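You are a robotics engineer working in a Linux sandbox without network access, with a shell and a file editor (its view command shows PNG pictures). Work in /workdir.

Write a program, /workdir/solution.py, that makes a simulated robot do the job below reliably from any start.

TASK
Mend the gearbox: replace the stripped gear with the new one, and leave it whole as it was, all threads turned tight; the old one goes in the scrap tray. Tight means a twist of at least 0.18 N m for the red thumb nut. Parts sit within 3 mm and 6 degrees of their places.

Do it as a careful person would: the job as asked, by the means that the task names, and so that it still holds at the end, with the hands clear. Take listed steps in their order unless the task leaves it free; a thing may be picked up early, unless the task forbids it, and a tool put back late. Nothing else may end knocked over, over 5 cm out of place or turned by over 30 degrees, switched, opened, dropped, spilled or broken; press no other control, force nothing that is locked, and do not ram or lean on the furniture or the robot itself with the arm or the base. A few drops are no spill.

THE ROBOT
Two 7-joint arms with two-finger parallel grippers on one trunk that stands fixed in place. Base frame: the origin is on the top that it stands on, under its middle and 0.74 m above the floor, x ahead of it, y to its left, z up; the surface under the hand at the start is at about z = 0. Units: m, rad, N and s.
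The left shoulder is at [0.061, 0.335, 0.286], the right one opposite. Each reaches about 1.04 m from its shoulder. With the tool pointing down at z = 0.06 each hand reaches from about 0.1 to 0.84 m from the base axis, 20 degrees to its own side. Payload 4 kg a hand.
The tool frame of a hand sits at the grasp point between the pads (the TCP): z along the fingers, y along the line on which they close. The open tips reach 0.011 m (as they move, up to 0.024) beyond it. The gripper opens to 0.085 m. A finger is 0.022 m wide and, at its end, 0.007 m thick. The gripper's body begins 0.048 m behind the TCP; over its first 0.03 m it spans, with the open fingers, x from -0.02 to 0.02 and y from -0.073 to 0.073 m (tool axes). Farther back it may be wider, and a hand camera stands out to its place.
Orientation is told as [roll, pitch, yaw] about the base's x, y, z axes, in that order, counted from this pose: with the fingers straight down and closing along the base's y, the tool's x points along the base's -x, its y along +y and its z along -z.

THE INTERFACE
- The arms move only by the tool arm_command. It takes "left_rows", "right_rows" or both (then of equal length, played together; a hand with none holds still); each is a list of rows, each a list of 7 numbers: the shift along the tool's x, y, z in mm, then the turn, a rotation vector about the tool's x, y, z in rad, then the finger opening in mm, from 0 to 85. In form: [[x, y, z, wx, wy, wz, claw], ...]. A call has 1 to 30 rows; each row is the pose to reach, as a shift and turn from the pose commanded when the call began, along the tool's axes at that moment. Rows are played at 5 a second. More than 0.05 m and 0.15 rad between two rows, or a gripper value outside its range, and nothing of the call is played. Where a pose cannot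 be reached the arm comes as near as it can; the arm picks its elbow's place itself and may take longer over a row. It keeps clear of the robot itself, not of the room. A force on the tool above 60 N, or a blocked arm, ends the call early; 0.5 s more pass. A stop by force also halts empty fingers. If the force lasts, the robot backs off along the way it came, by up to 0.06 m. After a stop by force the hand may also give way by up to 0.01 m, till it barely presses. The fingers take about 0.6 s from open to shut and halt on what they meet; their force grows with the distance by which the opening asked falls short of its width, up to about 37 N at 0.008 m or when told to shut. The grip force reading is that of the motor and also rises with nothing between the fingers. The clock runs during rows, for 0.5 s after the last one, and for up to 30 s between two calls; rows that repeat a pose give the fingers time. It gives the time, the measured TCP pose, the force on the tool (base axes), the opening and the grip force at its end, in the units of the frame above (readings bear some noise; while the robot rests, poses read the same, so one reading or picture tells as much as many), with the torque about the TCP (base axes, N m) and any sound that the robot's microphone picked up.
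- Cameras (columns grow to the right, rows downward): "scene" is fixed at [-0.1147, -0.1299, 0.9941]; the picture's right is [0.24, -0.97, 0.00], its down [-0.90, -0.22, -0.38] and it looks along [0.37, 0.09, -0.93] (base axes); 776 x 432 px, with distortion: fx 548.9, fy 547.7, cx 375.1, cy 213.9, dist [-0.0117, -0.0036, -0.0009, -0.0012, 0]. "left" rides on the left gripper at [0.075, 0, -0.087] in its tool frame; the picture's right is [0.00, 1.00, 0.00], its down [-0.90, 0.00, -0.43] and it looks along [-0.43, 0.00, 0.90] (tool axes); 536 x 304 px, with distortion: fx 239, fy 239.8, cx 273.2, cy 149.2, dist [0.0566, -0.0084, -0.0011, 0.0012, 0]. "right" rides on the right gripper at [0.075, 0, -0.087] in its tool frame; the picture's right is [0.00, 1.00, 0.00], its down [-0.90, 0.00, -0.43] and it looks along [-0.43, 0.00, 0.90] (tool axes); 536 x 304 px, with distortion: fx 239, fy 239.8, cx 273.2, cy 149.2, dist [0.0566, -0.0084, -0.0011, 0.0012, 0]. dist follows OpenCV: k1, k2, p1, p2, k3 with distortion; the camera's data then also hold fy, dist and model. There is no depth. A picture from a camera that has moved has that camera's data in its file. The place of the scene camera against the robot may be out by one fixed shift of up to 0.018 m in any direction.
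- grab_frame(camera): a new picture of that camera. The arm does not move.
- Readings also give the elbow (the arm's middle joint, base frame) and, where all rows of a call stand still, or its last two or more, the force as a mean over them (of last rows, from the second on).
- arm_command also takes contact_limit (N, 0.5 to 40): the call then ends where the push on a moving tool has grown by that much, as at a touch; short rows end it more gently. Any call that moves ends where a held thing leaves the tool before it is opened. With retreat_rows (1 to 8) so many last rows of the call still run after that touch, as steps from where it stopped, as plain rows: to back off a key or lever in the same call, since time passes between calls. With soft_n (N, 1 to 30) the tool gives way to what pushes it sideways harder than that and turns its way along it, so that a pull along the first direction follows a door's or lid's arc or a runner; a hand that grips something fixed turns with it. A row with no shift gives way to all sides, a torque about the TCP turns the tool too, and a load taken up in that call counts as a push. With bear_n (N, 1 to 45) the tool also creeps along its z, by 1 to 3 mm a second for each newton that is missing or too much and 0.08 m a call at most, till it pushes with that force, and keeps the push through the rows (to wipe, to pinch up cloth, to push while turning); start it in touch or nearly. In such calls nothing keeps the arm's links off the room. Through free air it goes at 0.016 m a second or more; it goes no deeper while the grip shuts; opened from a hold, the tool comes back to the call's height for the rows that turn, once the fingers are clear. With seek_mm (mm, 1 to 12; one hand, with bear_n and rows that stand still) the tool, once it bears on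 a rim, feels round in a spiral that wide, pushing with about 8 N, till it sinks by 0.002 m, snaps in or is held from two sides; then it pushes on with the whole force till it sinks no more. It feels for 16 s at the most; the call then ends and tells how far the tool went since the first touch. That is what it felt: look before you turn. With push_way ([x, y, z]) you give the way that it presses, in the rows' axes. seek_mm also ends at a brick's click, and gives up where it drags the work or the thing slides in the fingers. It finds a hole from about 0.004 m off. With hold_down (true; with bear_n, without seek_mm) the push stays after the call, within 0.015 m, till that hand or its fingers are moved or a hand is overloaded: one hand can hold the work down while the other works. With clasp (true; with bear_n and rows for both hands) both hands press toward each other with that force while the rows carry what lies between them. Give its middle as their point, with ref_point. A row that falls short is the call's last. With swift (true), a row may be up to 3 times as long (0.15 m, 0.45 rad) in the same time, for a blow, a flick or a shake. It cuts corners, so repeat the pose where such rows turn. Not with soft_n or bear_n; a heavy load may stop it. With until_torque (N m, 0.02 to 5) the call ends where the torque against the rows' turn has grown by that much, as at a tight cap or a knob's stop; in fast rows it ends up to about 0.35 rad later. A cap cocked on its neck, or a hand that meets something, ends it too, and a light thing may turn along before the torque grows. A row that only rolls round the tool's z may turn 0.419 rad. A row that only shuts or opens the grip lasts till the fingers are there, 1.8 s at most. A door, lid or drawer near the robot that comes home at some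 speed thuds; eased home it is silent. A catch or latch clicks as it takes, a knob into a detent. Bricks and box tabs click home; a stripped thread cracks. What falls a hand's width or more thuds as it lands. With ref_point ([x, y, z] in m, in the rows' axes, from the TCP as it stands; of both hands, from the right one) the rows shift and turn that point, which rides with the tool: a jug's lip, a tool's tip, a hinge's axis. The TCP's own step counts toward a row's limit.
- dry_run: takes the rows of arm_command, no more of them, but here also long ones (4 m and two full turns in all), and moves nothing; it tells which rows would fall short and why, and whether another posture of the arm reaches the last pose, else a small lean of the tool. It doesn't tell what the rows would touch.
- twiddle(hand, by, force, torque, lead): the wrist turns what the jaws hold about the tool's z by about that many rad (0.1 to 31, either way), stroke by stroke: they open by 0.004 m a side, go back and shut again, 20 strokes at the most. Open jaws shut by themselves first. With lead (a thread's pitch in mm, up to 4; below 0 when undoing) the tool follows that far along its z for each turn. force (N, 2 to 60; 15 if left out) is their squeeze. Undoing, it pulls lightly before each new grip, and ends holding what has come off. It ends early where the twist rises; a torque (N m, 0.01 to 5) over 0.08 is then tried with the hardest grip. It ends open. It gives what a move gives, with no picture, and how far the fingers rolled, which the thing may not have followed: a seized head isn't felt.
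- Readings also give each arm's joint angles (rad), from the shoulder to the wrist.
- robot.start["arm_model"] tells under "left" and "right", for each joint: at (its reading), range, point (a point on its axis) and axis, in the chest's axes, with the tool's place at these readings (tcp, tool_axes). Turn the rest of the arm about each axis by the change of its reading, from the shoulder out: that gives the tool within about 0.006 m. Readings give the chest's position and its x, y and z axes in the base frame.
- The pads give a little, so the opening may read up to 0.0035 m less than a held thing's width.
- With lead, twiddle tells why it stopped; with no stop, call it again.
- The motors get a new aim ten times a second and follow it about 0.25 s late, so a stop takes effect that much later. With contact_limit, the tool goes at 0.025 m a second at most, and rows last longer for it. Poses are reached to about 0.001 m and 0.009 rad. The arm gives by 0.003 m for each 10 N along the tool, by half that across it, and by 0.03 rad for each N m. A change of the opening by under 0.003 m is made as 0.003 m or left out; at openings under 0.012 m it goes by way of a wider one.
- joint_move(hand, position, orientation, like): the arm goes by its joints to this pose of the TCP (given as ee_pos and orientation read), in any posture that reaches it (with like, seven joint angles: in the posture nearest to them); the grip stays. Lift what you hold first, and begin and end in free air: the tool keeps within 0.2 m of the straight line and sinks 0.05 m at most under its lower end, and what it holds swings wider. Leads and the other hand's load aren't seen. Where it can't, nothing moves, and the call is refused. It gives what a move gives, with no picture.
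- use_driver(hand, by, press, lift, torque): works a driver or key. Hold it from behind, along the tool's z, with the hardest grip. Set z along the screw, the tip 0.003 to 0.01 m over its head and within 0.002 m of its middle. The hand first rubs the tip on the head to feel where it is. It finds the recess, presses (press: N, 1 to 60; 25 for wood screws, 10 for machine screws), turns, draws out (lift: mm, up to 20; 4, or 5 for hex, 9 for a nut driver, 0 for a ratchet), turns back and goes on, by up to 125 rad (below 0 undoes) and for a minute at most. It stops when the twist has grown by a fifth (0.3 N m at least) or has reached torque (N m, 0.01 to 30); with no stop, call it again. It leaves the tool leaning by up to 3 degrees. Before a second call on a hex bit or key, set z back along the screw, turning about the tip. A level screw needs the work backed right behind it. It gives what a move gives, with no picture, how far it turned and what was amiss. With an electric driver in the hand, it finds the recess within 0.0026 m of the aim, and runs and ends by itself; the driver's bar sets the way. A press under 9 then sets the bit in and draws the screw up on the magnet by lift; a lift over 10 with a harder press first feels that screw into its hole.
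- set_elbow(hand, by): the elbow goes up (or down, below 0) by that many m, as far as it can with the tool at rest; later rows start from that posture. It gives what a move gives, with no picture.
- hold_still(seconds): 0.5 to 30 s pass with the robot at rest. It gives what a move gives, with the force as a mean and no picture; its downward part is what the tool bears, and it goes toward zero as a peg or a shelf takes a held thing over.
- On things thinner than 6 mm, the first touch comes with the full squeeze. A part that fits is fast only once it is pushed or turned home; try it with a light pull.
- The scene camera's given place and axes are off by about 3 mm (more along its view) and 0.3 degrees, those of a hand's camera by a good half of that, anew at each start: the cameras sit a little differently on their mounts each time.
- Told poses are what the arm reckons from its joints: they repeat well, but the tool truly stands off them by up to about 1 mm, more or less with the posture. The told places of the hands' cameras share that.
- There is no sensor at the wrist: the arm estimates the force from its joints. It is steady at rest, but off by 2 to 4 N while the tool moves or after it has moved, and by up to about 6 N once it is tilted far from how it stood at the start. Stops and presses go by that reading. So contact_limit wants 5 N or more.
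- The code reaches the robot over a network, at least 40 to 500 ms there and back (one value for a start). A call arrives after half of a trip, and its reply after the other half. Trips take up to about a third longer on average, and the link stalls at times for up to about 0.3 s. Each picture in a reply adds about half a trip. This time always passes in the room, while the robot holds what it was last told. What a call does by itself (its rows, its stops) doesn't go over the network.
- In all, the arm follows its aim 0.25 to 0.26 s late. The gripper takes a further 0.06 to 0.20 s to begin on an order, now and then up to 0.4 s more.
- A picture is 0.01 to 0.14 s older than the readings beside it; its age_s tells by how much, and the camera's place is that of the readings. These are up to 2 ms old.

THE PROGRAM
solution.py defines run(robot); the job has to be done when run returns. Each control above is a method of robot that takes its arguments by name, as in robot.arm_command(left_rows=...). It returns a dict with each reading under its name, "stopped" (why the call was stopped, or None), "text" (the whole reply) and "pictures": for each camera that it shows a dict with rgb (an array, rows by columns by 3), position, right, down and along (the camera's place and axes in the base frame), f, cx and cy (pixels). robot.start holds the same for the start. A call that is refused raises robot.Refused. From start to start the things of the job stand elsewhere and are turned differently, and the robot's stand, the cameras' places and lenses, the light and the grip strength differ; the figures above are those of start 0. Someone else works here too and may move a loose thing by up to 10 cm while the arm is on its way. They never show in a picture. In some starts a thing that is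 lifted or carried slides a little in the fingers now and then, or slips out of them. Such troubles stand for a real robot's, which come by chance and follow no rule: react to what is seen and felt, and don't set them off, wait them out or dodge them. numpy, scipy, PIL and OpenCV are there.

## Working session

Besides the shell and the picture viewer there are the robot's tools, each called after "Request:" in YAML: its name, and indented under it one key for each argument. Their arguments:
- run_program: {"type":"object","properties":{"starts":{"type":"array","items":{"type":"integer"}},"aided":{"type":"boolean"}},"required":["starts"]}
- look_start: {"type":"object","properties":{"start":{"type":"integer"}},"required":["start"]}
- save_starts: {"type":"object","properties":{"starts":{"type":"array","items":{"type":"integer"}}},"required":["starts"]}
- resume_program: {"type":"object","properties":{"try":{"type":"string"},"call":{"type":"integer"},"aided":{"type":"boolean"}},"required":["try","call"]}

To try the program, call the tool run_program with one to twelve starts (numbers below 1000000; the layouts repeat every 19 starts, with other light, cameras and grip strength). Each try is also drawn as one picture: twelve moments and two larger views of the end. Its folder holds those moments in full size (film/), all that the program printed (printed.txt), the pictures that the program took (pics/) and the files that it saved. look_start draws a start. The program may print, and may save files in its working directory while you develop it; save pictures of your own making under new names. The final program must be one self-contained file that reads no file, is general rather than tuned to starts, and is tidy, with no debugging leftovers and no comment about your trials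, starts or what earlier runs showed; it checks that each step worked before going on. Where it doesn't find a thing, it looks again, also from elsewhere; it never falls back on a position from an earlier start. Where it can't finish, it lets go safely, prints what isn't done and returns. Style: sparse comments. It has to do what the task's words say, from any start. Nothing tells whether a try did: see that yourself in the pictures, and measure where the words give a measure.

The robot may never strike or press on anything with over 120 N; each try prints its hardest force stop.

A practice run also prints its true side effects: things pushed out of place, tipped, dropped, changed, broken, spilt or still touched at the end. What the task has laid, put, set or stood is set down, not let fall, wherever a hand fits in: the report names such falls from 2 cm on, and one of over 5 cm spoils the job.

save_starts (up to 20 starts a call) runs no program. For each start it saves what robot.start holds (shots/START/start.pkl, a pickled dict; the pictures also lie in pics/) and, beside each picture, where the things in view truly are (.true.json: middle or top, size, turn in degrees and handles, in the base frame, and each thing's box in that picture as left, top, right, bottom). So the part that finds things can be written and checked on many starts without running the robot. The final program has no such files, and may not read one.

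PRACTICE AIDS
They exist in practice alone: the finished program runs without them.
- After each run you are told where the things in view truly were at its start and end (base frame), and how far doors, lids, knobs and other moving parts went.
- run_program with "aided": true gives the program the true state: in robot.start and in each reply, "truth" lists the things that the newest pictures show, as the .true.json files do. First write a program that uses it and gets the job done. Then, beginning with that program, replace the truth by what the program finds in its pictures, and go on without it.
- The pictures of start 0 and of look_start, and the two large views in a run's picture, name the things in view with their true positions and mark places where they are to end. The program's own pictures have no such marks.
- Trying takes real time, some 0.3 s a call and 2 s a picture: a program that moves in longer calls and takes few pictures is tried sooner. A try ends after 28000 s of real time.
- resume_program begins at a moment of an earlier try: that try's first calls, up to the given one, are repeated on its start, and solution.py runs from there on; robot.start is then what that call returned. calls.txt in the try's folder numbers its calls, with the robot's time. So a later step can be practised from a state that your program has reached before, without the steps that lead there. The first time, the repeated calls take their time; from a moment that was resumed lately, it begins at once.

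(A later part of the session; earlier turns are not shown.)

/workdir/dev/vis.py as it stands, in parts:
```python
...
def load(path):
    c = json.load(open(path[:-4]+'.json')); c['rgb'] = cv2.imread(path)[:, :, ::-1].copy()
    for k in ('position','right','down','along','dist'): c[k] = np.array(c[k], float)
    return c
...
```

View /workdir/pics/t.png

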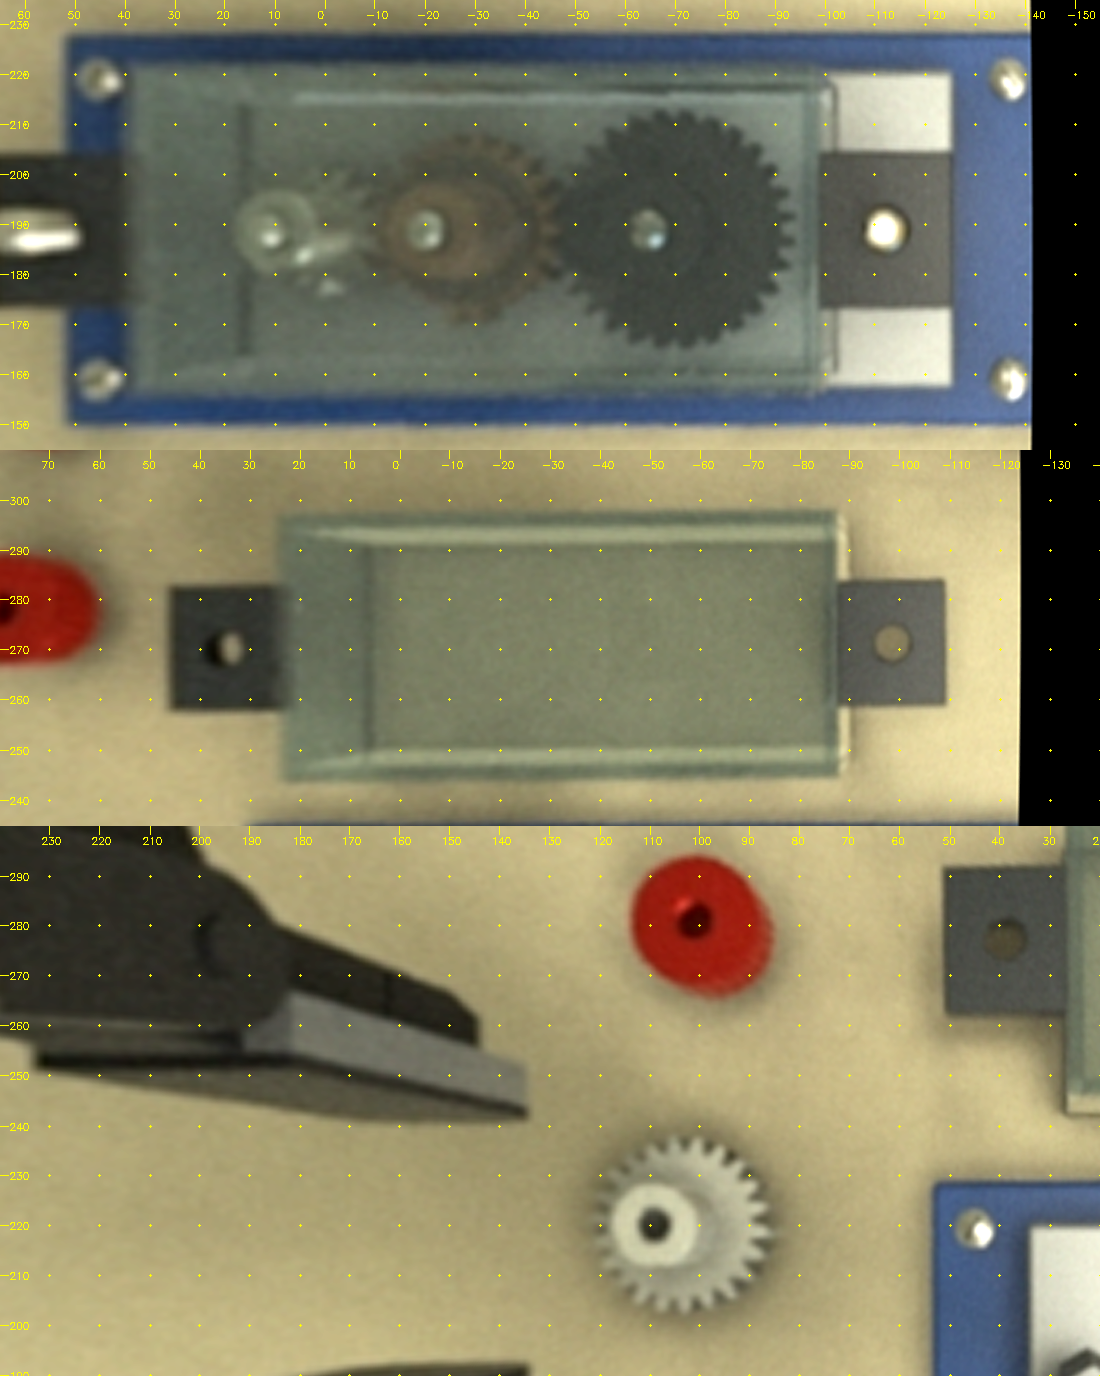

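```bash
cd /workdir; ls; ls dev runs; cat dev/base.py; cat dev/vis.py; cat dev/mont.py
```

```text
dev
pics
runs
shots
solution.py
start0
dev:
base.py
e1.py
e2.py
e3.py
e4.py
e5.py
e6.py
e7.py
e8.py
e9.py
meas.py
mont.py
vis.py

runs:
002_start0
003_start1
003_start10
003_start11
003_start12
003_start2
003_start3
003_start4
003_start5
003_start6
003_start7
003_start8
003_start9
004_start11
005_start0
006_start0
007_start0
008_start0
009_start0
010_start0
011_start0
012_start0
import math, pickle, json
import numpy as np, cv2
from scipy.spatial.transform import Rotation as Rot
R0 = np.diag([-1., 1., -1.])
def ori2R(o): return Rot.from_euler('xyz', o).as_matrix() @ R0
def R2ori(R): return Rot.from_matrix(R @ R0).as_euler('xyz')
def down(yaw, roll=0, pitch=0): return ori2R([roll, pitch, yaw])
class Arm:
    def __init__(s, robot, side):
        s.r = robot; s.side = side; s.take(robot.start); s.claw = s.w*1000
        s.claw=min(85,s.claw)
    def take(s, d):
        s.d = d; k = s.side
        s.p = np.array(d[k+'_ee_pos']); s.R = ori2R(d[k+'_orientation'])
        s.f = np.array(d[k+'_contact_force']); s.tq = np.array(d[k+'_ft_torque']); s.w = d[k+'_gripper_width']; s.q = np.array(d[k+'_joint angles'])
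        return d
    def rows(s, p, R, claw=None, step=0.04, turn=0.14):
        if claw is not None: s.claw = claw
        dp = s.R.T @ (np.array(p) - s.p); rv = Rot.from_matrix(s.R.T @ R).as_rotvec()
        n = max(1, math.ceil(np.linalg.norm(dp)/step), math.ceil(np.linalg.norm(rv)/turn))
        return [[*(dp*1000*i/n), *(rv*i/n), s.claw] for i in range(1, n+1)]
    def cmd(s, rows, **kw):
        rows = [[float(v) for v in r] for r in rows]
        return s.take(s.r.arm_command(**{s.side+'_rows': rows}, **kw))
    def go(s, p, R=None, claw=None, step=0.04, **kw):
        R = s.R if R is None else R
        while True:
            rows = s.rows(p, R, claw, step)
            d = s.cmd(rows[:30], **kw)
            if len(rows) <= 30 or d['stopped']: return d
    def dry(s, p, R):
        rows = s.rows(p, R)
        return s.r.dry_run(**{s.side+'_rows': [[float(v) for v in r] for r in rows[:30]]})
    def show(s, tag=''):
        print(tag, 't', s.d['time_s'], 'p', s.p, 'o', np.round(R2ori(s.R),3), 'f', s.f, 'tq', s.tq, 'w', s.w, 'q', s.q, 'stop', s.d['stopped'])
    def pic(s, name=None):
        d = s.r.grab_frame(camera=s.side)
        if name: pickle.dump(d, open(name+'.pkl', 'wb'))
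        return d
def extra(d):
    keep=[l for l in d['text'].split('\n') if not l.startswith(('right_','chest','left_','time_s','left joints','right joints','truth'))]
    return ' | '.join(keep)
def truth(d, *names):
    for t in d.get('truth', []):
        if any(n in t['name'] for n in names) and 'centre' in t: print('   T', t['name'], t['centre'], t.get('yaw'), t.get('tilt'))
def _show(s, tag=''):
    print(tag, 't', s.d['time_s'], 'p', s.p, 'o', np.round(R2ori(s.R),3), 'f', s.f, 'tz', s.tq[2], 'w', s.w, 'g', s.d[s.side+'_grip_force'], extra(s.d))
Arm.show=_show
np.set_printoptions(suppress=True, precision=4)
def tr(d, *names):
    print('   T', [(t['name'][:8], t['centre'], t.get('yaw'), t.get('tilt')) for t in d.get('truth', []) if any(n in t['name'] for n in names) and 'centre' in t])
import json, numpy as np, cv2
def load(path):
    c = json.load(open(path[:-4]+'.json')); c['rgb'] = cv2.imread(path)[:, :, ::-1].copy()
    for k in ('position','right','down','along','dist'): c[k] = np.array(c[k], float)
    return c
def KR(c):
    return np.array([[c['f'],0,c['cx']],[0,c['fy'],c['cy']],[0,0,1]]), np.array([c['right'],c['down'],c['along']])
def ray(c, uv):
    K,R = KR(c); n = cv2.undistortPoints(np.array(uv,float).reshape(-1,1,2),K,c['dist']).reshape(-1,2)
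    d = np.c_[n,np.ones(len(n))] @ R
    return d/np.linalg.norm(d,axis=1)[:,None]
def onz(c, uv, z):
    d = ray(c,uv); return c['position'] + d*((z-c['position'][2])/d[:,2])[:,None]
def proj(c, P):
    K,R = KR(c); X = (np.array(P,float).reshape(-1,3)-c['position']) @ R.T
    return cv2.projectPoints(X,np.zeros(3),np.zeros(3),K,c['dist'])[0].reshape(-1,2)
def tri(obs):
    A=np.zeros((3,3)); b=np.zeros(3)
    for c,uv in obs:
        d=ray(c,uv)[0]; M=np.eye(3)-np.outer(d,d); A+=M; b+=M@c['position']
    return np.linalg.solve(A,b)
def rect(c, x0,x1,y0,y1,z,res):
    xs=np.arange(x1,x0,-res); ys=np.arange(y1,y0,-res)
    X,Y=np.meshgrid(xs,ys,indexing='ij')
    uv=proj(c,np.c_[X.ravel(),Y.ravel(),np.full(X.size,z)]).astype(np.float32).reshape(*X.shape,2)
    return cv2.remap(c['rgb'],uv[...,0],uv[...,1],cv2.INTER_CUBIC)
import sys,cv2,numpy as np
out=sys.argv[1]; cols=int(sys.argv[2]); k=float(sys.argv[3])
import os
if os.path.exists(out): os.remove(out)
ims=[cv2.imread(f) for f in sys.argv[4:]]
names=sys.argv[4:]
ims=[cv2.resize(i,None,fx=k,fy=k,interpolation=cv2.INTER_CUBIC if k>1 else cv2.INTER_AREA) for i in ims]
h=max(i.shape[0] for i in ims); w=max(i.shape[1] for i in ims)
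rows=(len(ims)+cols-1)//cols
M=np.zeros((rows*h,cols*w,3),np.uint8)
for n,i in enumerate(ims):
    M[n//cols*h:n//cols*h+i.shape[0], n%cols*w:n%cols*w+i.shape[1]]=i
    cv2.putText(M,'/'.join(names[n].replace('/pics','').split('/')[-2:])[:-4],(n%cols*w+3,n//cols*h+14),0,0.45,(0,255,255),1)
cv2.imwrite(out,M)
```

```bash
cd /workdir; for f in dev/e4.py dev/e5.py dev/e6.py dev/e7.py dev/e8.py dev/e9.py; do echo "== $f"; cat $f; done 2>/dev/null | head -330
```

```text
== dev/e4.py
def run(robot):
    L = Arm(robot, 'left'); L.claw=15
    L.pic()
    L.go(L.p+[0,0,0.03], step=0.01); L.pic()
    L.go(L.p, down(3.14)); L.go(L.p, down(1.571)); L.show(); L.pic()
    L.go([0.28,0.10,0.11], down(1.571)); L.go([0.28,0.10,0.035], down(1.571)); L.show(); L.pic()
    L.go([0.28,0.10,0.02], step=0.003, contact_limit=6); L.show('down')
    L.go(L.p, claw=40); L.show(); L.pic()
    L.go([0.28,0.10,0.11], down(1.571)); tr(L.pic(),'nut')
    L.go([0.19,0.06,0.10], down(1.571)); L.pic()
    L.go([0.19,-0.113,0.10], down(1.571)); L.pic()
    L.go([0.19,-0.113,0.070], down(1.571)); L.show()
    for i in range(3):
        L.take(robot.twiddle(hand='left', by=-31, force=30, lead=-1.0)); L.show('tw'); print(L.q)
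        if L.w<0.03: break
    L.claw=15
    L.go(L.p+[0,0,0.03], step=0.01); L.pic()
    y=R2ori(L.R)[2]%6.283
    L.go(L.p, down((y+1.571)/2)); L.go(L.p, down(1.571)); L.show(); L.pic()
    L.go([0.33,0.10,0.11], down(1.571)); L.go([0.33,0.10,0.035], down(1.571))
    L.go([0.33,0.10,0.02], step=0.003, contact_limit=6); L.show('down')
    L.go(L.p, claw=40); L.go([0.33,0.10,0.11], down(1.571)); tr(L.pic(),'nut')
    L.go([0.19,-0.045,0.12], down(1.571), claw=70); L.pic()
    L.go([0.19,-0.045,0.042], down(1.571), claw=70); L.show(); L.pic()
    L.cmd([[0,0,0,0,0,0,40]]); L.claw=40; L.show('cover'); L.pic()
    L.go(L.p+[0,0,0.05], step=0.005); L.show(); tr(L.pic(),'cover')
    robot.grab_frame(camera='scene')
== dev/e5.py
def run(robot):
    L = Arm(robot, 'left'); L.claw=40
    Y=down(1.571)
    L.go([0.19,-0.045,0.12], Y); L.go([0.272,-0.03,0.12], Y); L.go([0.272,-0.03,0.04], Y); L.pic()
    L.go([0.272,-0.03,0.02], step=0.003, contact_limit=6); L.show('down')
    L.go(L.p, claw=70); L.pic(); L.go([0.272,-0.03,0.12], Y); tr(L.pic(),'cover')
    L.go([0.19,0.02,0.09], Y, claw=30); L.pic()
    L.go([0.19,-0.034,0.09], Y, claw=30); L.pic()
    L.go([0.19,-0.034,0.0495], Y, claw=30); L.show(); L.pic()
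    L.claw=5; L.go(L.p); L.show('hub'); L.pic()
    L.go(L.p+[0,0,0.04], step=0.004); L.show(); tr(L.pic(),'gear')
    L.go([0.19,-0.034,0.12], Y); L.go([0.188,-0.22,0.12], Y); L.go([0.188,-0.22,0.05], Y)
    L.go([0.188,-0.22,0.03], step=0.003, contact_limit=6); L.show('tray')
    L.go(L.p, claw=30); L.go([0.188,-0.22,0.12], Y); tr(L.pic(),'gear')
    L.go([0.19,0.03,0.12], Y); L.go([0.19,0.03,0.07], Y); L.pic(); L.go([0.19,-0.034,0.07], Y); L.pic(); L.go([0.19,-0.034,0.12], Y)
    print(L.dry([0.112,0.124,0.035],Y)['text'])
    L.go([0.112,0.124,0.12], Y); L.show(); L.pic(); L.go([0.112,0.124,0.07], Y); L.show(); L.pic()
== dev/e6.py
def run(robot):
    L = Arm(robot, 'left'); R = Arm(robot,'right'); L.claw=30
    Y=down(1.571)
    L.go([0.16,0.08,0.2], Y); L.go([0.2,0.08,0.4], Y); L.go([0.46,0.17,0.45], Y); L.show('park'); print(L.q, L.d['left_elbow'])
    R.take(L.d)
    R.go([0.35,-0.5,0.37], down(1.0)); R.go([0.35,-0.2,0.37], down(2.4)); R.go([0.16,0.08,0.33], down(3.14)); R.show(); print(R.q, R.d['right_elbow'])
    R.go([0.112,0.124,0.1], down(3.14), claw=30); R.show(); R.pic(); robot.grab_frame(camera='scene')
    R.go([0.112,0.124,0.0355], down(3.14)); R.claw=5; R.go(R.p); R.show('hub'); R.pic()
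    R.go([0.112,0.124,0.045]); R.go([0.22,0.105,0.045]); R.go([0.22,0.105,0.03], step=0.003, contact_limit=6); R.show()
    R.go(R.p, claw=30); R.go([0.2,0.105,0.15]); R.go([0.2,0.08,0.35]); R.go([0.35,-0.2,0.37], down(2.4)); R.go([0.35,-0.5,0.37], down(1.0)); R.go([0.2,-0.75,0.37], down(0)); R.show('park')
    L.take(R.d)
    L.go([0.2,0.08,0.4], Y); L.go([0.22,0.105,0.1], Y); L.show(); tr(L.pic(),'new')
    L.go([0.22,0.105,0.0355], Y); L.claw=5; L.go(L.p); L.show('hub'); L.pic()
    L.go([0.22,0.105,0.11], Y); L.go([0.19,-0.034,0.11], Y); L.pic(); L.go([0.19,-0.034,0.08], Y); L.go([0.19,-0.034,0.08], Y); L.show(); tr(L.pic(),'new')
    L.go([0.19,-0.034,0.045], step=0.003, contact_limit=6); L.show('in'); tr(L.pic(),'new','pinion','drive')
    for a in (0.1,0.1,0.1):
        L.cmd([[0,0,0,0,0,a*i/4,5] for i in range(1,5)], bear_n=5); L.show('wig'); tr(L.pic(),'new','pinion','drive')
== dev/e7.py
def run(robot):
    L = Arm(robot, 'left'); L.claw=30
    Y=down(1.571)
    L.go(L.p); L.go([0.19,-0.034,0.11], Y); L.pic(); L.go([0.19,0.03,0.08], Y); L.pic();  L.go([0.272,-0.03,0.11], Y, claw=70)
    L.go([0.272,-0.03,0.0305], Y); L.claw=40; L.go(L.p); L.go([0.272,-0.03,0.095], Y); L.go([0.19,-0.045,0.095], Y); L.go([0.19,-0.045,0.085], Y); L.show(); L.pic()
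    L.go([0.19,-0.045,0.06], Y, step=0.005, contact_limit=10); L.show(); L.pic()
    L.go([0.191,-0.044,0.06], Y); L.show()
    L.go([0.191,-0.044,0.038], Y, step=0.003, contact_limit=8); L.show('cover'); tr(L.pic(),'cover')
    L.go(L.p, claw=70); L.go([0.19,-0.045,0.11], Y); tr(L.pic(),'cover')
    L.go([0.28,0.099,0.11], Y, claw=40); L.go([0.28,0.099,0.0275], Y); L.claw=15; L.go(L.p); L.go([0.28,0.099,0.11], Y)
    L.go([0.19,0.023,0.11], Y); L.go([0.19,0.023,0.09], Y); L.go([0.19,0.023,0.09], Y); L.show(); tr(L.pic(),'nut')
    L.go([0.19,0.023,0.07], Y, step=0.002, contact_limit=6); L.show('nut'); tr(L.pic(),'nut')
    L.cmd([[0,0,0,0,0,0,15]]*3, bear_n=4); L.show('bear'); tr(L.pic(),'nut')
    L.cmd([[0,0,0,0,0,0.2*i,15] for i in range(1,9)], bear_n=4); L.show('turn'); tr(L.pic(),'nut')
    for i in range(4):
        L.take(robot.twiddle(hand='left', by=31, force=20, lead=1.0, torque=0.3)); L.show('tw'); tr(L.pic(),'nut')
        if 'stopped' in L.d['text']: break
== dev/e8.py
def run(robot):
    L = Arm(robot, 'left'); L.claw=38
    print(L.q, L.d['left_elbow'])
    def ny():
        return [t['yaw'] for t in L.pic()['truth'] if 'nut' in t['name']][0]
    L.go([0.19,0.023,0.0705], down(1.571)); L.go([0.19,0.023,0.0705], down(1.571)); L.claw=15; L.go(L.p); L.show(); print(L.q, L.d['left_elbow'])
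    def ramp(s,n):
        out=[]
        for i in range(n):
            L.cmd([[0,0,0,0,0,s,15]]); out.append((round(float(R2ori(L.R)[2]),3), float(L.tq[2]), extra(L.d)))
        print(out, ny())
    ramp(-0.012,8); ramp(-0.1,3)
    L.take(robot.twiddle(hand='left', by=1.5, force=20, lead=1.0, torque=0.35)); L.show('tw'); print(ny())
    L.claw=15; L.go(L.p); L.show()
    ramp(-0.012,8); ramp(-0.1,3)
    L.take(robot.twiddle(hand='left', by=1.5, force=20, lead=1.0, torque=0.35)); L.show('tw'); print(ny())
    L.claw=15; L.go(L.p); L.show()
    ramp(0.012,10); ramp(0.05,4)
    L.claw=36; L.go(L.p); L.go([0.19,0.023,0.0705], down(-0.5)); L.show(); print(L.q, L.d['left_elbow'])
    for k in range(2):
        L.cmd([[0,0,0,0,0,0,15]]+[[0,0,-0.4*i/6.283,0,0,-0.4*i,15] for i in range(1,11)]); L.show('stroke'); print(L.q, L.d['left_elbow'], ny())
        L.cmd([[0,0,0,0,0,0,36]]+[[0,0,0,0,0,0.4*i,36] for i in range(1,11)]); L.show('back'); print(L.q, L.d['left_elbow'], ny())
== dev/e9.py
def run(robot):
    L = Arm(robot, 'left'); L.claw=36
    def ny():
        return [int(t['yaw']) for t in L.pic()['truth'] if 'nut' in t['name']][0]
    P=[0.19,0.023,0.071]
    L.go(P, down(2.0)); L.go(P, down(3.5)); L.go(P, down(3.5))
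    L.cmd([[0,0,0,0,0,0,0]]+[[0,0,0.4*i/6.283,0,0,0.4*i,0] for i in range(1,11)]); 
    L.cmd([[0,0,0,0,0,0,36]]+[[0,0,0,0,0,-0.4*i,36] for i in range(1,9)]); L.go([0.19,0.023,0.0702], down(2.7));  L.go([0.19,0.023,0.0702], down(2.7))
    L.cmd([[0,0,0,0,0,0,0]]+[[0,0,0,0,0,0.3*i,0] for i in range(1,6)]); print(ny()); L.show()
    for rep in range(2):
        out=[]
        for i in range(22):
            L.cmd([[0,0,0,0,0,0.03,0],[0,0,0,0,0,0.06,0]]); out.append('%d/%d:%.2f/%.1f%s'%(np.degrees(R2ori(L.R)[2]), ny(), L.tq[2], L.w*1000, extra(L.d)))
        print(' '.join(out))
        L.cmd([[0,0,0,0,0,0,36]]); print('open', L.tq[2])
        L.cmd([[0,0,0,0,0,0,0]]+[[0,0,0,0,0,-0.2*i,0] for i in range(1,9)]); print(ny())
        L.cmd([[0,0,0,0,0,0,36]]); L.go([0.19,0.023,0.0702], down(2.0)); L.cmd([[0,0,0,0,0,0,0]])
    for tq in (0.15,0.25,0.35,0.45,0.6):
        L.cmd([[0,0,0,0,0,0,36]]); L.go([0.19,0.023,0.0702], down(2.6))
        L.cmd([[0,0,0,0,0,0,0]]); L.cmd([[0,0,0,0,0,0.06*i,0] for i in range(1,31)], until_torque=tq); L.show(tq); print(ny())
```

```bash
cd /workdir; ls runs/003_start7/pics runs/007_start0/pics | head -80; python3 dev/mont.py pics/t.png 3 1 runs/003_start{1,2,3,7,11,12}/pics/*left.png 2>/dev/null; ls runs/003_start7/pics/*left.png; cat shots/0/pics/000_scene.true.json | head -c 3000
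```

```text
runs/003_start7/pics:
000_left.json
000_left.png
000_right.json
000_right.png
000_scene.json
000_scene.png
005_left.json
005_left.png
007_left.json
007_left.png

runs/007_start0/pics:
033_left.json
033_left.png
034_left.json
034_left.png
036_left.json
036_left.png
039_left.json
039_left.png
042_left.json
042_left.png
046_left.json
046_left.png
048_left.json
048_left.png
050_left.json
050_left.png
052_left.json
052_left.png
061_left.json
061_left.png
064_left.json
064_left.png
070_left.json
070_left.png
072_left.json
072_left.png
074_left.json
074_left.png
076_left.json
076_left.png
078_left.json
078_left.png
079_scene.json
079_scene.png
runs/003_start7/pics/000_left.png
runs/003_start7/pics/005_left.png
runs/003_start7/pics/007_left.png
{"time_s": 0.0, "things": [{"name": "steel pinion", "centre": [0.19, -0.007, 0.024], "size": [0.024, 0.023, 0.02], "yaw": -77.0, "tilt": 0, "foot_top_z": [0.014, 0.034], "box": [340, 237, 353, 251]}, {"name": "drive gear", "centre": [0.19, -0.072, 0.024], "size": [0.044, 0.044, 0.02], "yaw": -84.0, "tilt": 0, "foot_top_z": [0.014, 0.034], "box": [369, 240, 393, 264]}, {"name": "new gear", "centre": [0.112, 0.124, 0.01], "size": [0.036, 0.035, 0.02], "yaw": -161.0, "tilt": 0, "foot_top_z": [0.0, 0.02], "box": [259, 259, 279, 279]}, {"name": "gearbox cover", "centre": [0.19, -0.045, 0.028], "size": [0.158, 0.055, 0.031], "yaw": -90.0, "tilt": 0, "foot_top_z": [0.012, 0.043], "box": [323, 224, 411, 271]}, {"name": "red thumb nut", "centre": [0.19, 0.023, 0.05], "size": [0.026, 0.026, 0.015], "yaw": -90.0, "tilt": 0, "foot_top_z": [0.043, 0.058], "box": [323, 227, 337, 242]}, {"name": "red thumb nut", "centre": [0.19, -0.113, 0.05], "size": [0.026, 0.026, 0.015], "yaw": -90.0, "tilt": 0, "foot_top_z": [0.043, 0.058], "box": [396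, 244, 411, 259]}, {"name": "stripped gear", "centre": [0.19, -0.034, 0.024], "size": [0.036, 0.035, 0.02], "yaw": -90.0, "tilt": 0, "foot_top_z": [0.014, 0.034], "box": [351, 238, 371, 258]}, {"name": "scrap tray", "top": [0.188, -0.22, 0.004], "size": [0.104, 0.084], "yaw": -98.0}, {"name": "leaflet", "centre": [0.411, -0.157, 0.133], "size": [0.42, 0.193, 0.265], "yaw": -105.0, "tilt": 0, "foot_top_z": [0.0, 0.265], "box": [335, 13, 596, 250]}, {"name": "leaflet", "centre": [0.524, -0.655, 0.133], "size": [0.42, 0.193, 0.265], "yaw": -90.0, "tilt": 0, "foot_top_z": [0.0, 0.265], "box": [634, 44, 779, 229]}, {"name": "red card box left lid wing", "centre": [0.292, -0.558, 0.002], "handles": [[0.301, -0.548, 0.002]], "moves": "turns", "axis": [1.0, 0.0, 0.0], "pivot": [0.29, -0.573, 0.002], "now": 0.0, "shut_open": [90.0, 0.0], "box": [634, 243, 654, 293]}, {"name": "red card box lid flap", "centre": [0.362, -0.655, 0.002], "handles": [[0.371, -0.655, 0.002]], "moves": "turns", "axis": [0.0, -1.0, 0.0], "pivot": [0.346, -0.655, 0.002], "now": 0.0, "shut_open": [90.0, 0.0], "box": [656, 226, 739, 259]}, {"name": "scrap tray", "centre": [0.188, -0.22, 0.011], "size": [0.11, 0.09, 0.022], "yaw": -98.0, "tilt": 0, "foot_top_z": [0.0, 0.022], "box": [423, 241, 494, 306]}, {"name": "red card box left back ear", "centre": [0.212, -0.548, 0.002], "handles": [[0.229, -0.557, 0.002]], "moves": "turns", "axis": [0.0, -1.0, 0.0], "pivot": [0.188, -0.547, 0.002], "now": 0.0, "shut_open": [90.0, 0.0], "box": [624, 290, 646, 319]}, {"name": "red card box lid", "centre": [0.29, -0.655, 0.002], "moves": "turns", "axis": [0.0, -1.0, 0.0], "pivot": [0.233, -0.655, 0.002], "now": -0.0, "shut_open": [90.0, 0.0], "box": [649, 240, 742, 318]}]}
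```

View /workdir/start0/pics/000_scene.png

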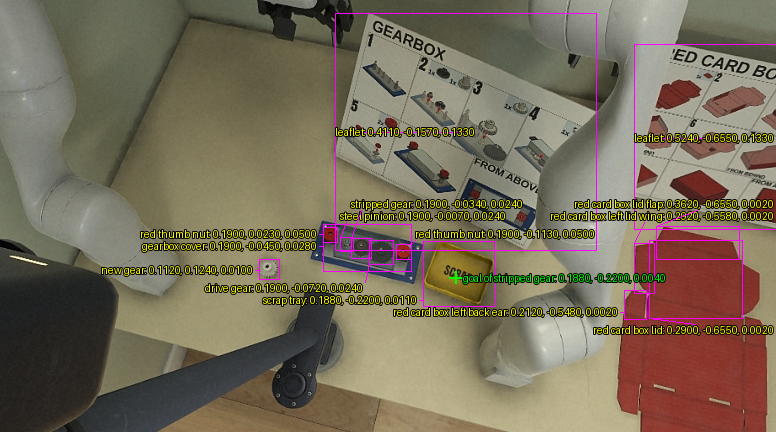

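```bash
cd /workdir; python3 dev/mont.py pics/t.png 3 1 runs/003_start{1,2,3,7,11,12}/pics/00[57]_left.png; python3 - <<'E'
import json,glob
for s in range(19):
    T={}
    for cam in ('scene','left','right'):
        for t in json.load(open(f'shots/{s}/pics/000_{cam}.true.json'))['things']:
            if 'centre' in t and any(k in t['name'] for k in ('cover','new','tray','leaflet')) and t['centre'][1]>-0.45: T[t['name']]=(t['centre'][:2],t['yaw'])
    print(s,{k[:7]:v for k,v in sorted(T.items())})
E
```

```text
0 {'gearbox': ([0.19, -0.045], -90.0), 'leaflet': ([0.411, -0.157], -105.0), 'new gea': ([0.112, 0.124], -161.0), 'scrap t': ([0.188, -0.22], -98.0)}
1 {'gearbox': ([0.19, -0.095], -90.0), 'leaflet': ([0.438, -0.198], -83.0), 'new gea': ([0.088, -0.241], 110.0)}
2 {'gearbox': ([0.19, -0.095], -90.0), 'leaflet': ([0.425, -0.182], -100.0), 'new gea': ([0.258, -0.114], -82.0)}
3 {'gearbox': ([0.14, -0.045], -90.0), 'leaflet': ([0.388, -0.049], -83.0), 'new gea': ([0.226, -0.08], -94.0)}
4 {'gearbox': ([0.19, -0.045], -90.0), 'leaflet': ([0.458, -0.167], -101.0), 'scrap t': ([0.222, -0.233], -173.0)}
5 {'gearbox': ([0.14, -0.045], -90.0), 'leaflet': ([0.406, -0.157], -86.0), 'new gea': ([0.221, 0.017], 75.0)}
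6 {'gearbox': ([0.19, -0.095], -90.0), 'leaflet': ([0.455, -0.131], -87.0), 'new gea': ([0.218, 0.131], 72.0), 'scrap t': ([0.246, -0.284], -100.0)}
7 {'gearbox': ([0.14, -0.045], -90.0), 'leaflet': ([0.32, 0.057], -80.0), 'new gea': ([0.107, 0.109], 15.0)}
8 {'gearbox': ([0.14, -0.045], -90.0), 'leaflet': ([0.377, -0.104], -94.0)}
9 {'gearbox': ([0.14, -0.045], -90.0), 'leaflet': ([0.358, -0.006], -82.0), 'new gea': ([0.138, 0.17], -93.0)}
10 {'gearbox': ([0.19, -0.095], -90.0), 'leaflet': ([0.386, -0.194], -98.0), 'new gea': ([0.165, 0.142], 144.0), 'scrap t': ([0.178, -0.291], -96.0)}
11 {'gearbox': ([0.14, -0.045], -90.0), 'leaflet': ([0.303, -0.158], -91.0), 'new gea': ([0.261, 0.122], 145.0)}
12 {'gearbox': ([0.14, -0.045], -90.0), 'leaflet': ([0.304, -0.137], -88.0)}
13 {'gearbox': ([0.19, -0.095], -90.0), 'leaflet': ([0.451, -0.179], -103.0), 'new gea': ([0.265, 0.064], 101.0)}
14 {'gearbox': ([0.19, -0.095], -90.0), 'leaflet': ([0.423, -0.183], -86.0)}
15 {'gearbox': ([0.19, -0.095], -90.0), 'leaflet': ([0.437, -0.129], -94.0), 'new gea': ([0.288, -0.162], -158.0)}
16 {'gearbox': ([0.19, -0.095], -90.0), 'leaflet': ([0.433, -0.069], -108.0), 'new gea': ([0.158, 0.066], -160.0), 'scrap t': ([0.196, -0.304], -100.0)}
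17 {'gearbox': ([0.19, -0.095], -90.0), 'leaflet': ([0.445, -0.079], -108.0), 'new gea': ([0.11, -0.024], 153.0), 'scrap t': ([0.172, -0.277], -84.0)}
18 {'gearbox': ([0.19, -0.045], -90.0), 'leaflet': ([0.438, -0.115], -80.0), 'new gea': ([0.131, 0.112], 9.0)}
```

View /workdir/pics/t.png

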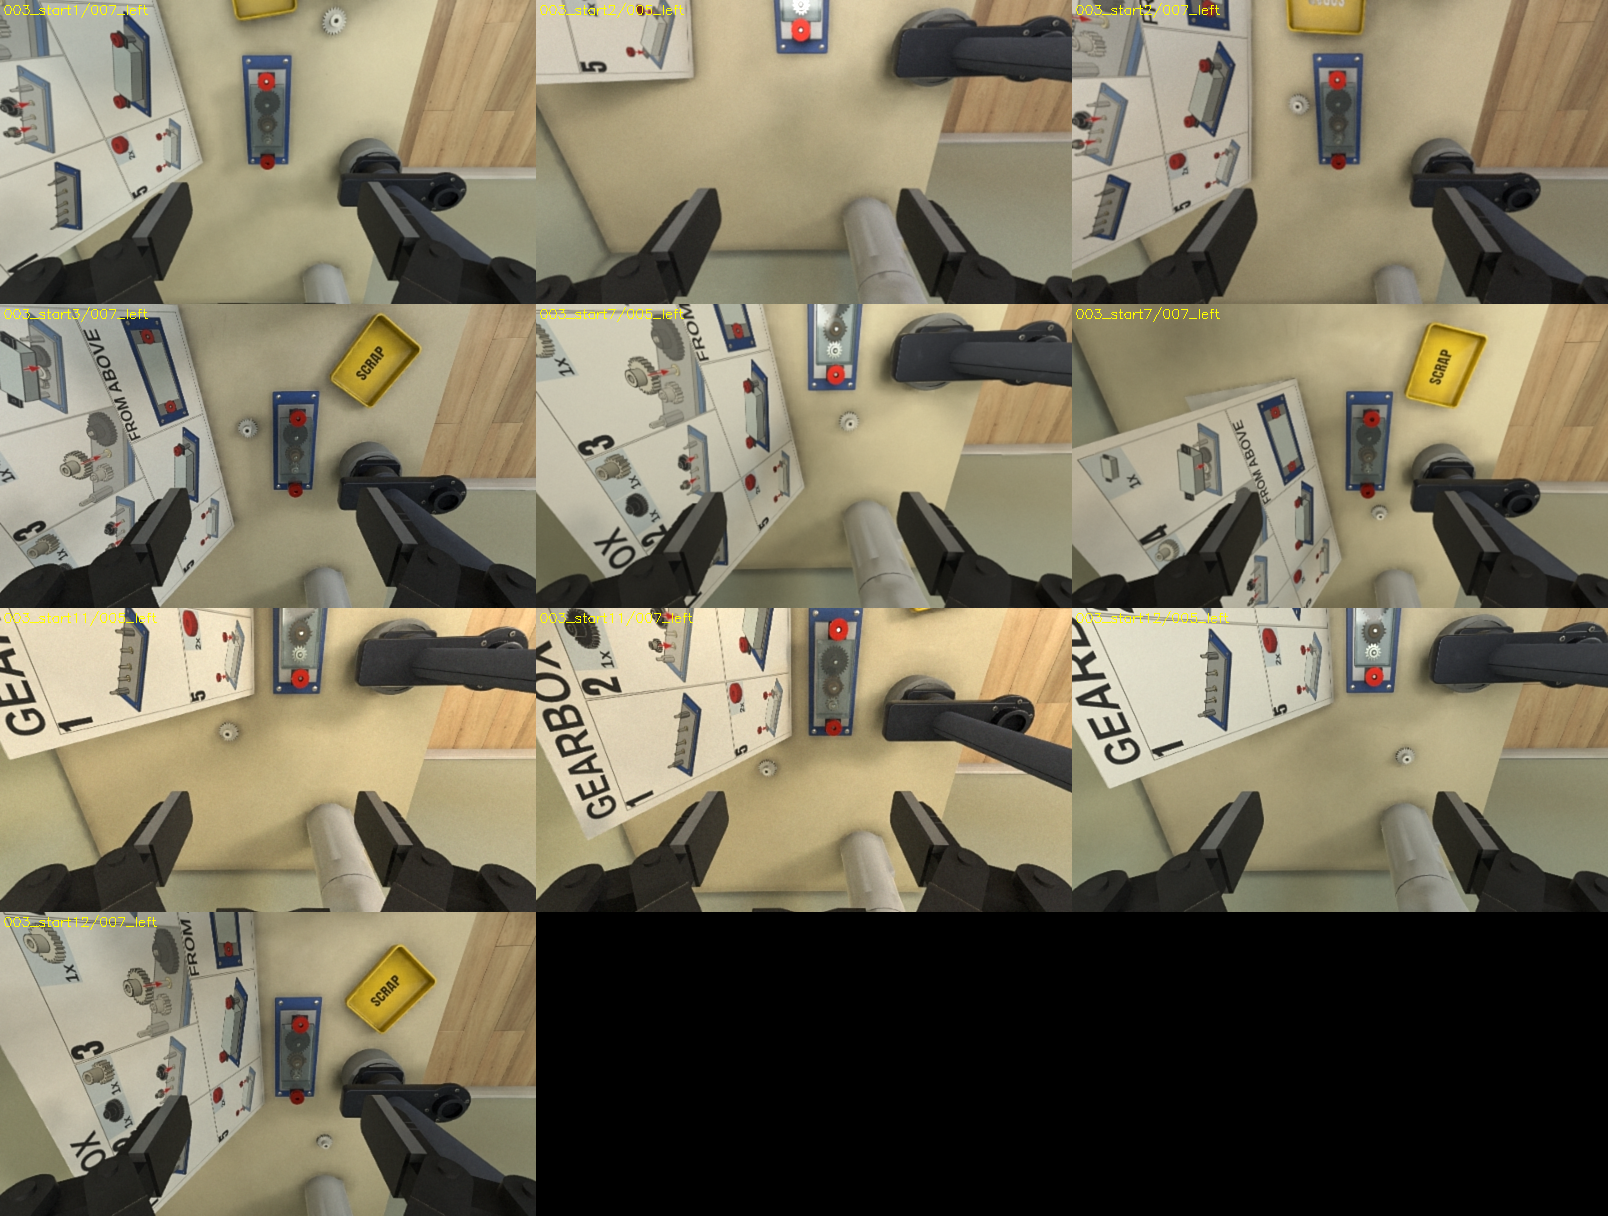

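```bash
cd /workdir; python3 dev/mont.py pics/t.png 3 1 runs/007_start0/pics/0{33,36,39,42,46,48,50,52,70,72,74,78}_left.png; ls runs/008_start0/pics/*.png runs/009_start0/pics/*.png runs/010_start0/pics/*.png | tr '\n' ' '
```

```text
runs/008_start0/pics/081_scene.png runs/008_start0/pics/085_left.png runs/008_start0/pics/088_left.png runs/008_start0/pics/090_left.png runs/008_start0/pics/092_left.png runs/008_start0/pics/094_left.png runs/008_start0/pics/096_left.png runs/008_start0/pics/098_left.png runs/008_start0/pics/100_left.png runs/008_start0/pics/107_left.png runs/008_start0/pics/111_left.png runs/008_start0/pics/113_left.png runs/008_start0/pics/117_left.png runs/008_start0/pics/119_left.png runs/009_start0/pics/121_left.png runs/009_start0/pics/130_right.png runs/009_start0/pics/131_scene.png runs/009_start0/pics/134_right.png runs/009_start0/pics/146_left.png runs/009_start0/pics/149_left.png runs/009_start0/pics/153_left.png runs/009_start0/pics/156_left.png runs/009_start0/pics/158_left.png runs/009_start0/pics/160_left.png runs/009_start0/pics/162_left.png runs/009_start0/pics/164_left.png runs/010_start0/pics/166_left.png runs/010_start0/pics/169_left.png runs/010_start0/pics/171_left.png runs/010_start0/pics/178_left.png runs/010_start0/pics/180_left.png runs/010_start0/pics/183_left.png runs/010_start0/pics/186_left.png runs/010_start0/pics/194_left.png runs/010_start0/pics/197_left.png runs/010_start0/pics/199_left.png runs/010_start0/pics/201_left.png runs/010_start0/pics/204_left.png runs/010_start0/pics/207_left.png runs/010_start0/pics/210_left.png 
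```

View /workdir/pics/t.png

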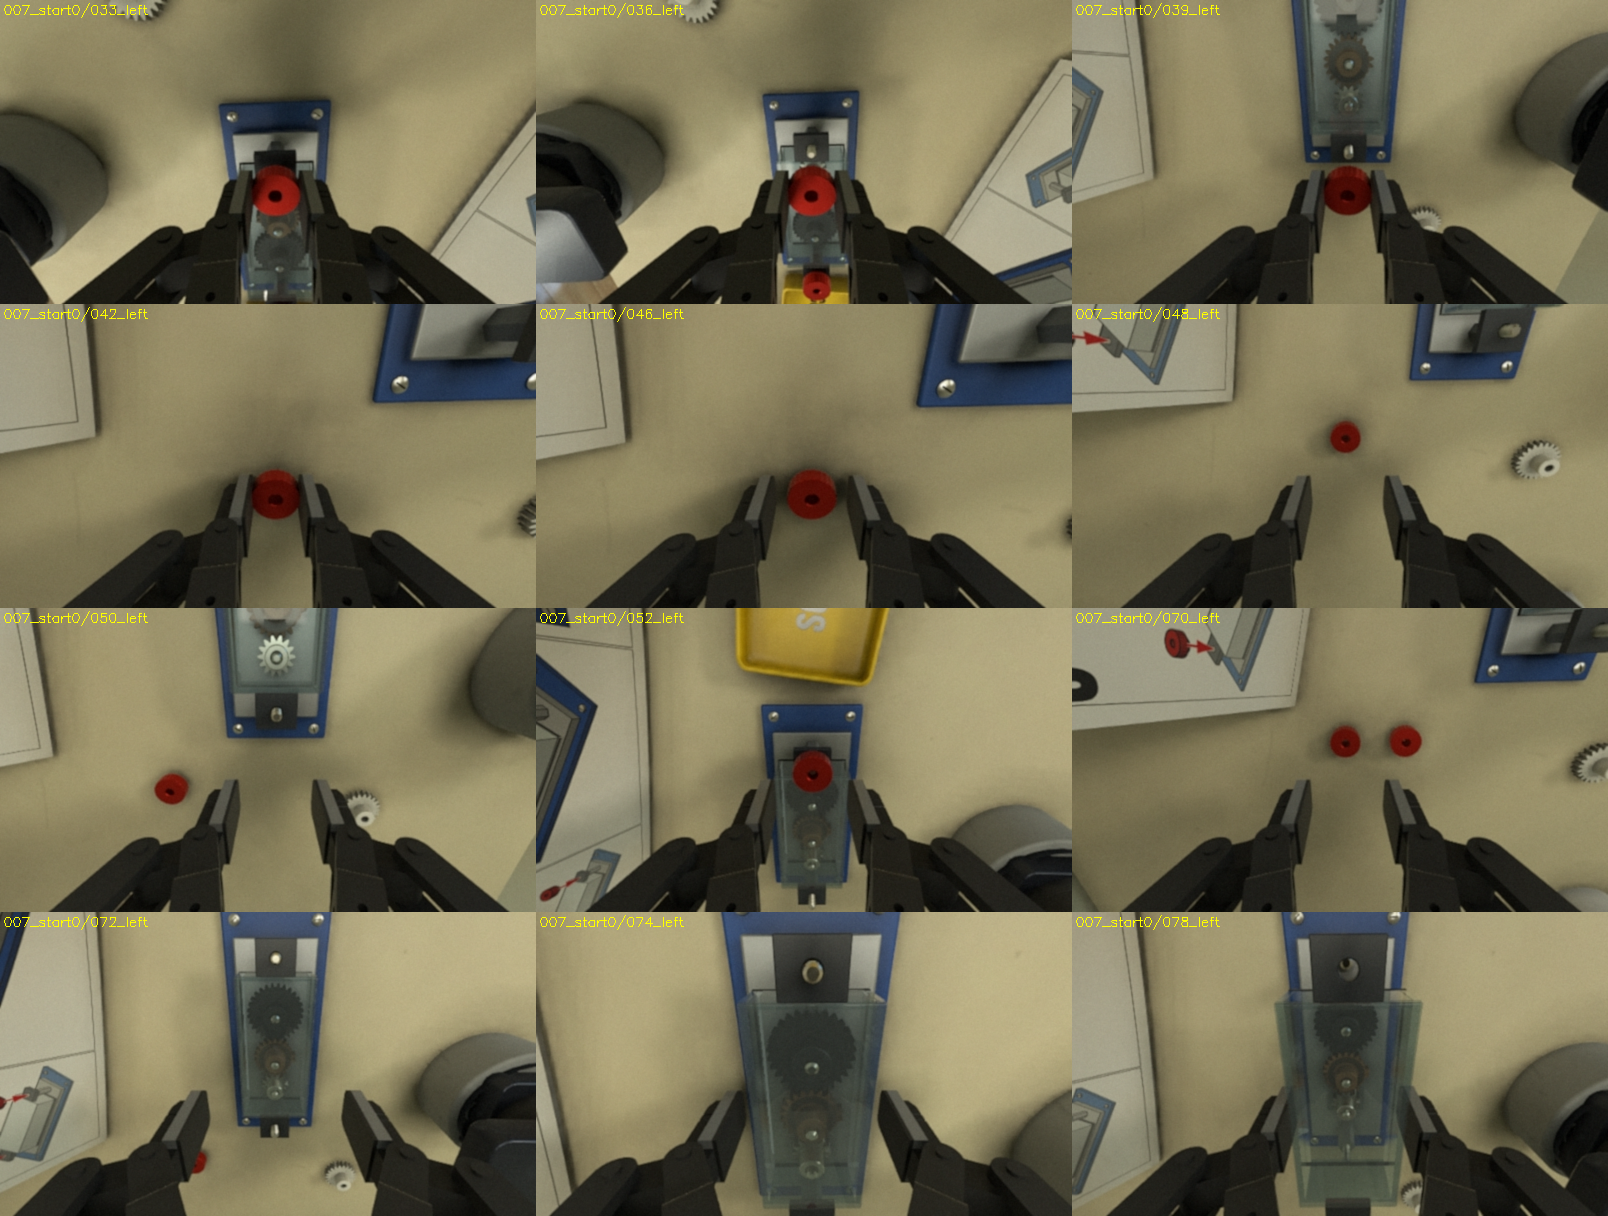

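```bash
cd /workdir; python3 dev/mont.py pics/t.png 3 1 runs/008_start0/pics/{088,090,092,094,096,100,107,111,117}_left.png runs/009_start0/pics/{146,149,153,156}_left.png runs/010_start0/pics/{166,178}_left.png
```

```text
(no output)
```

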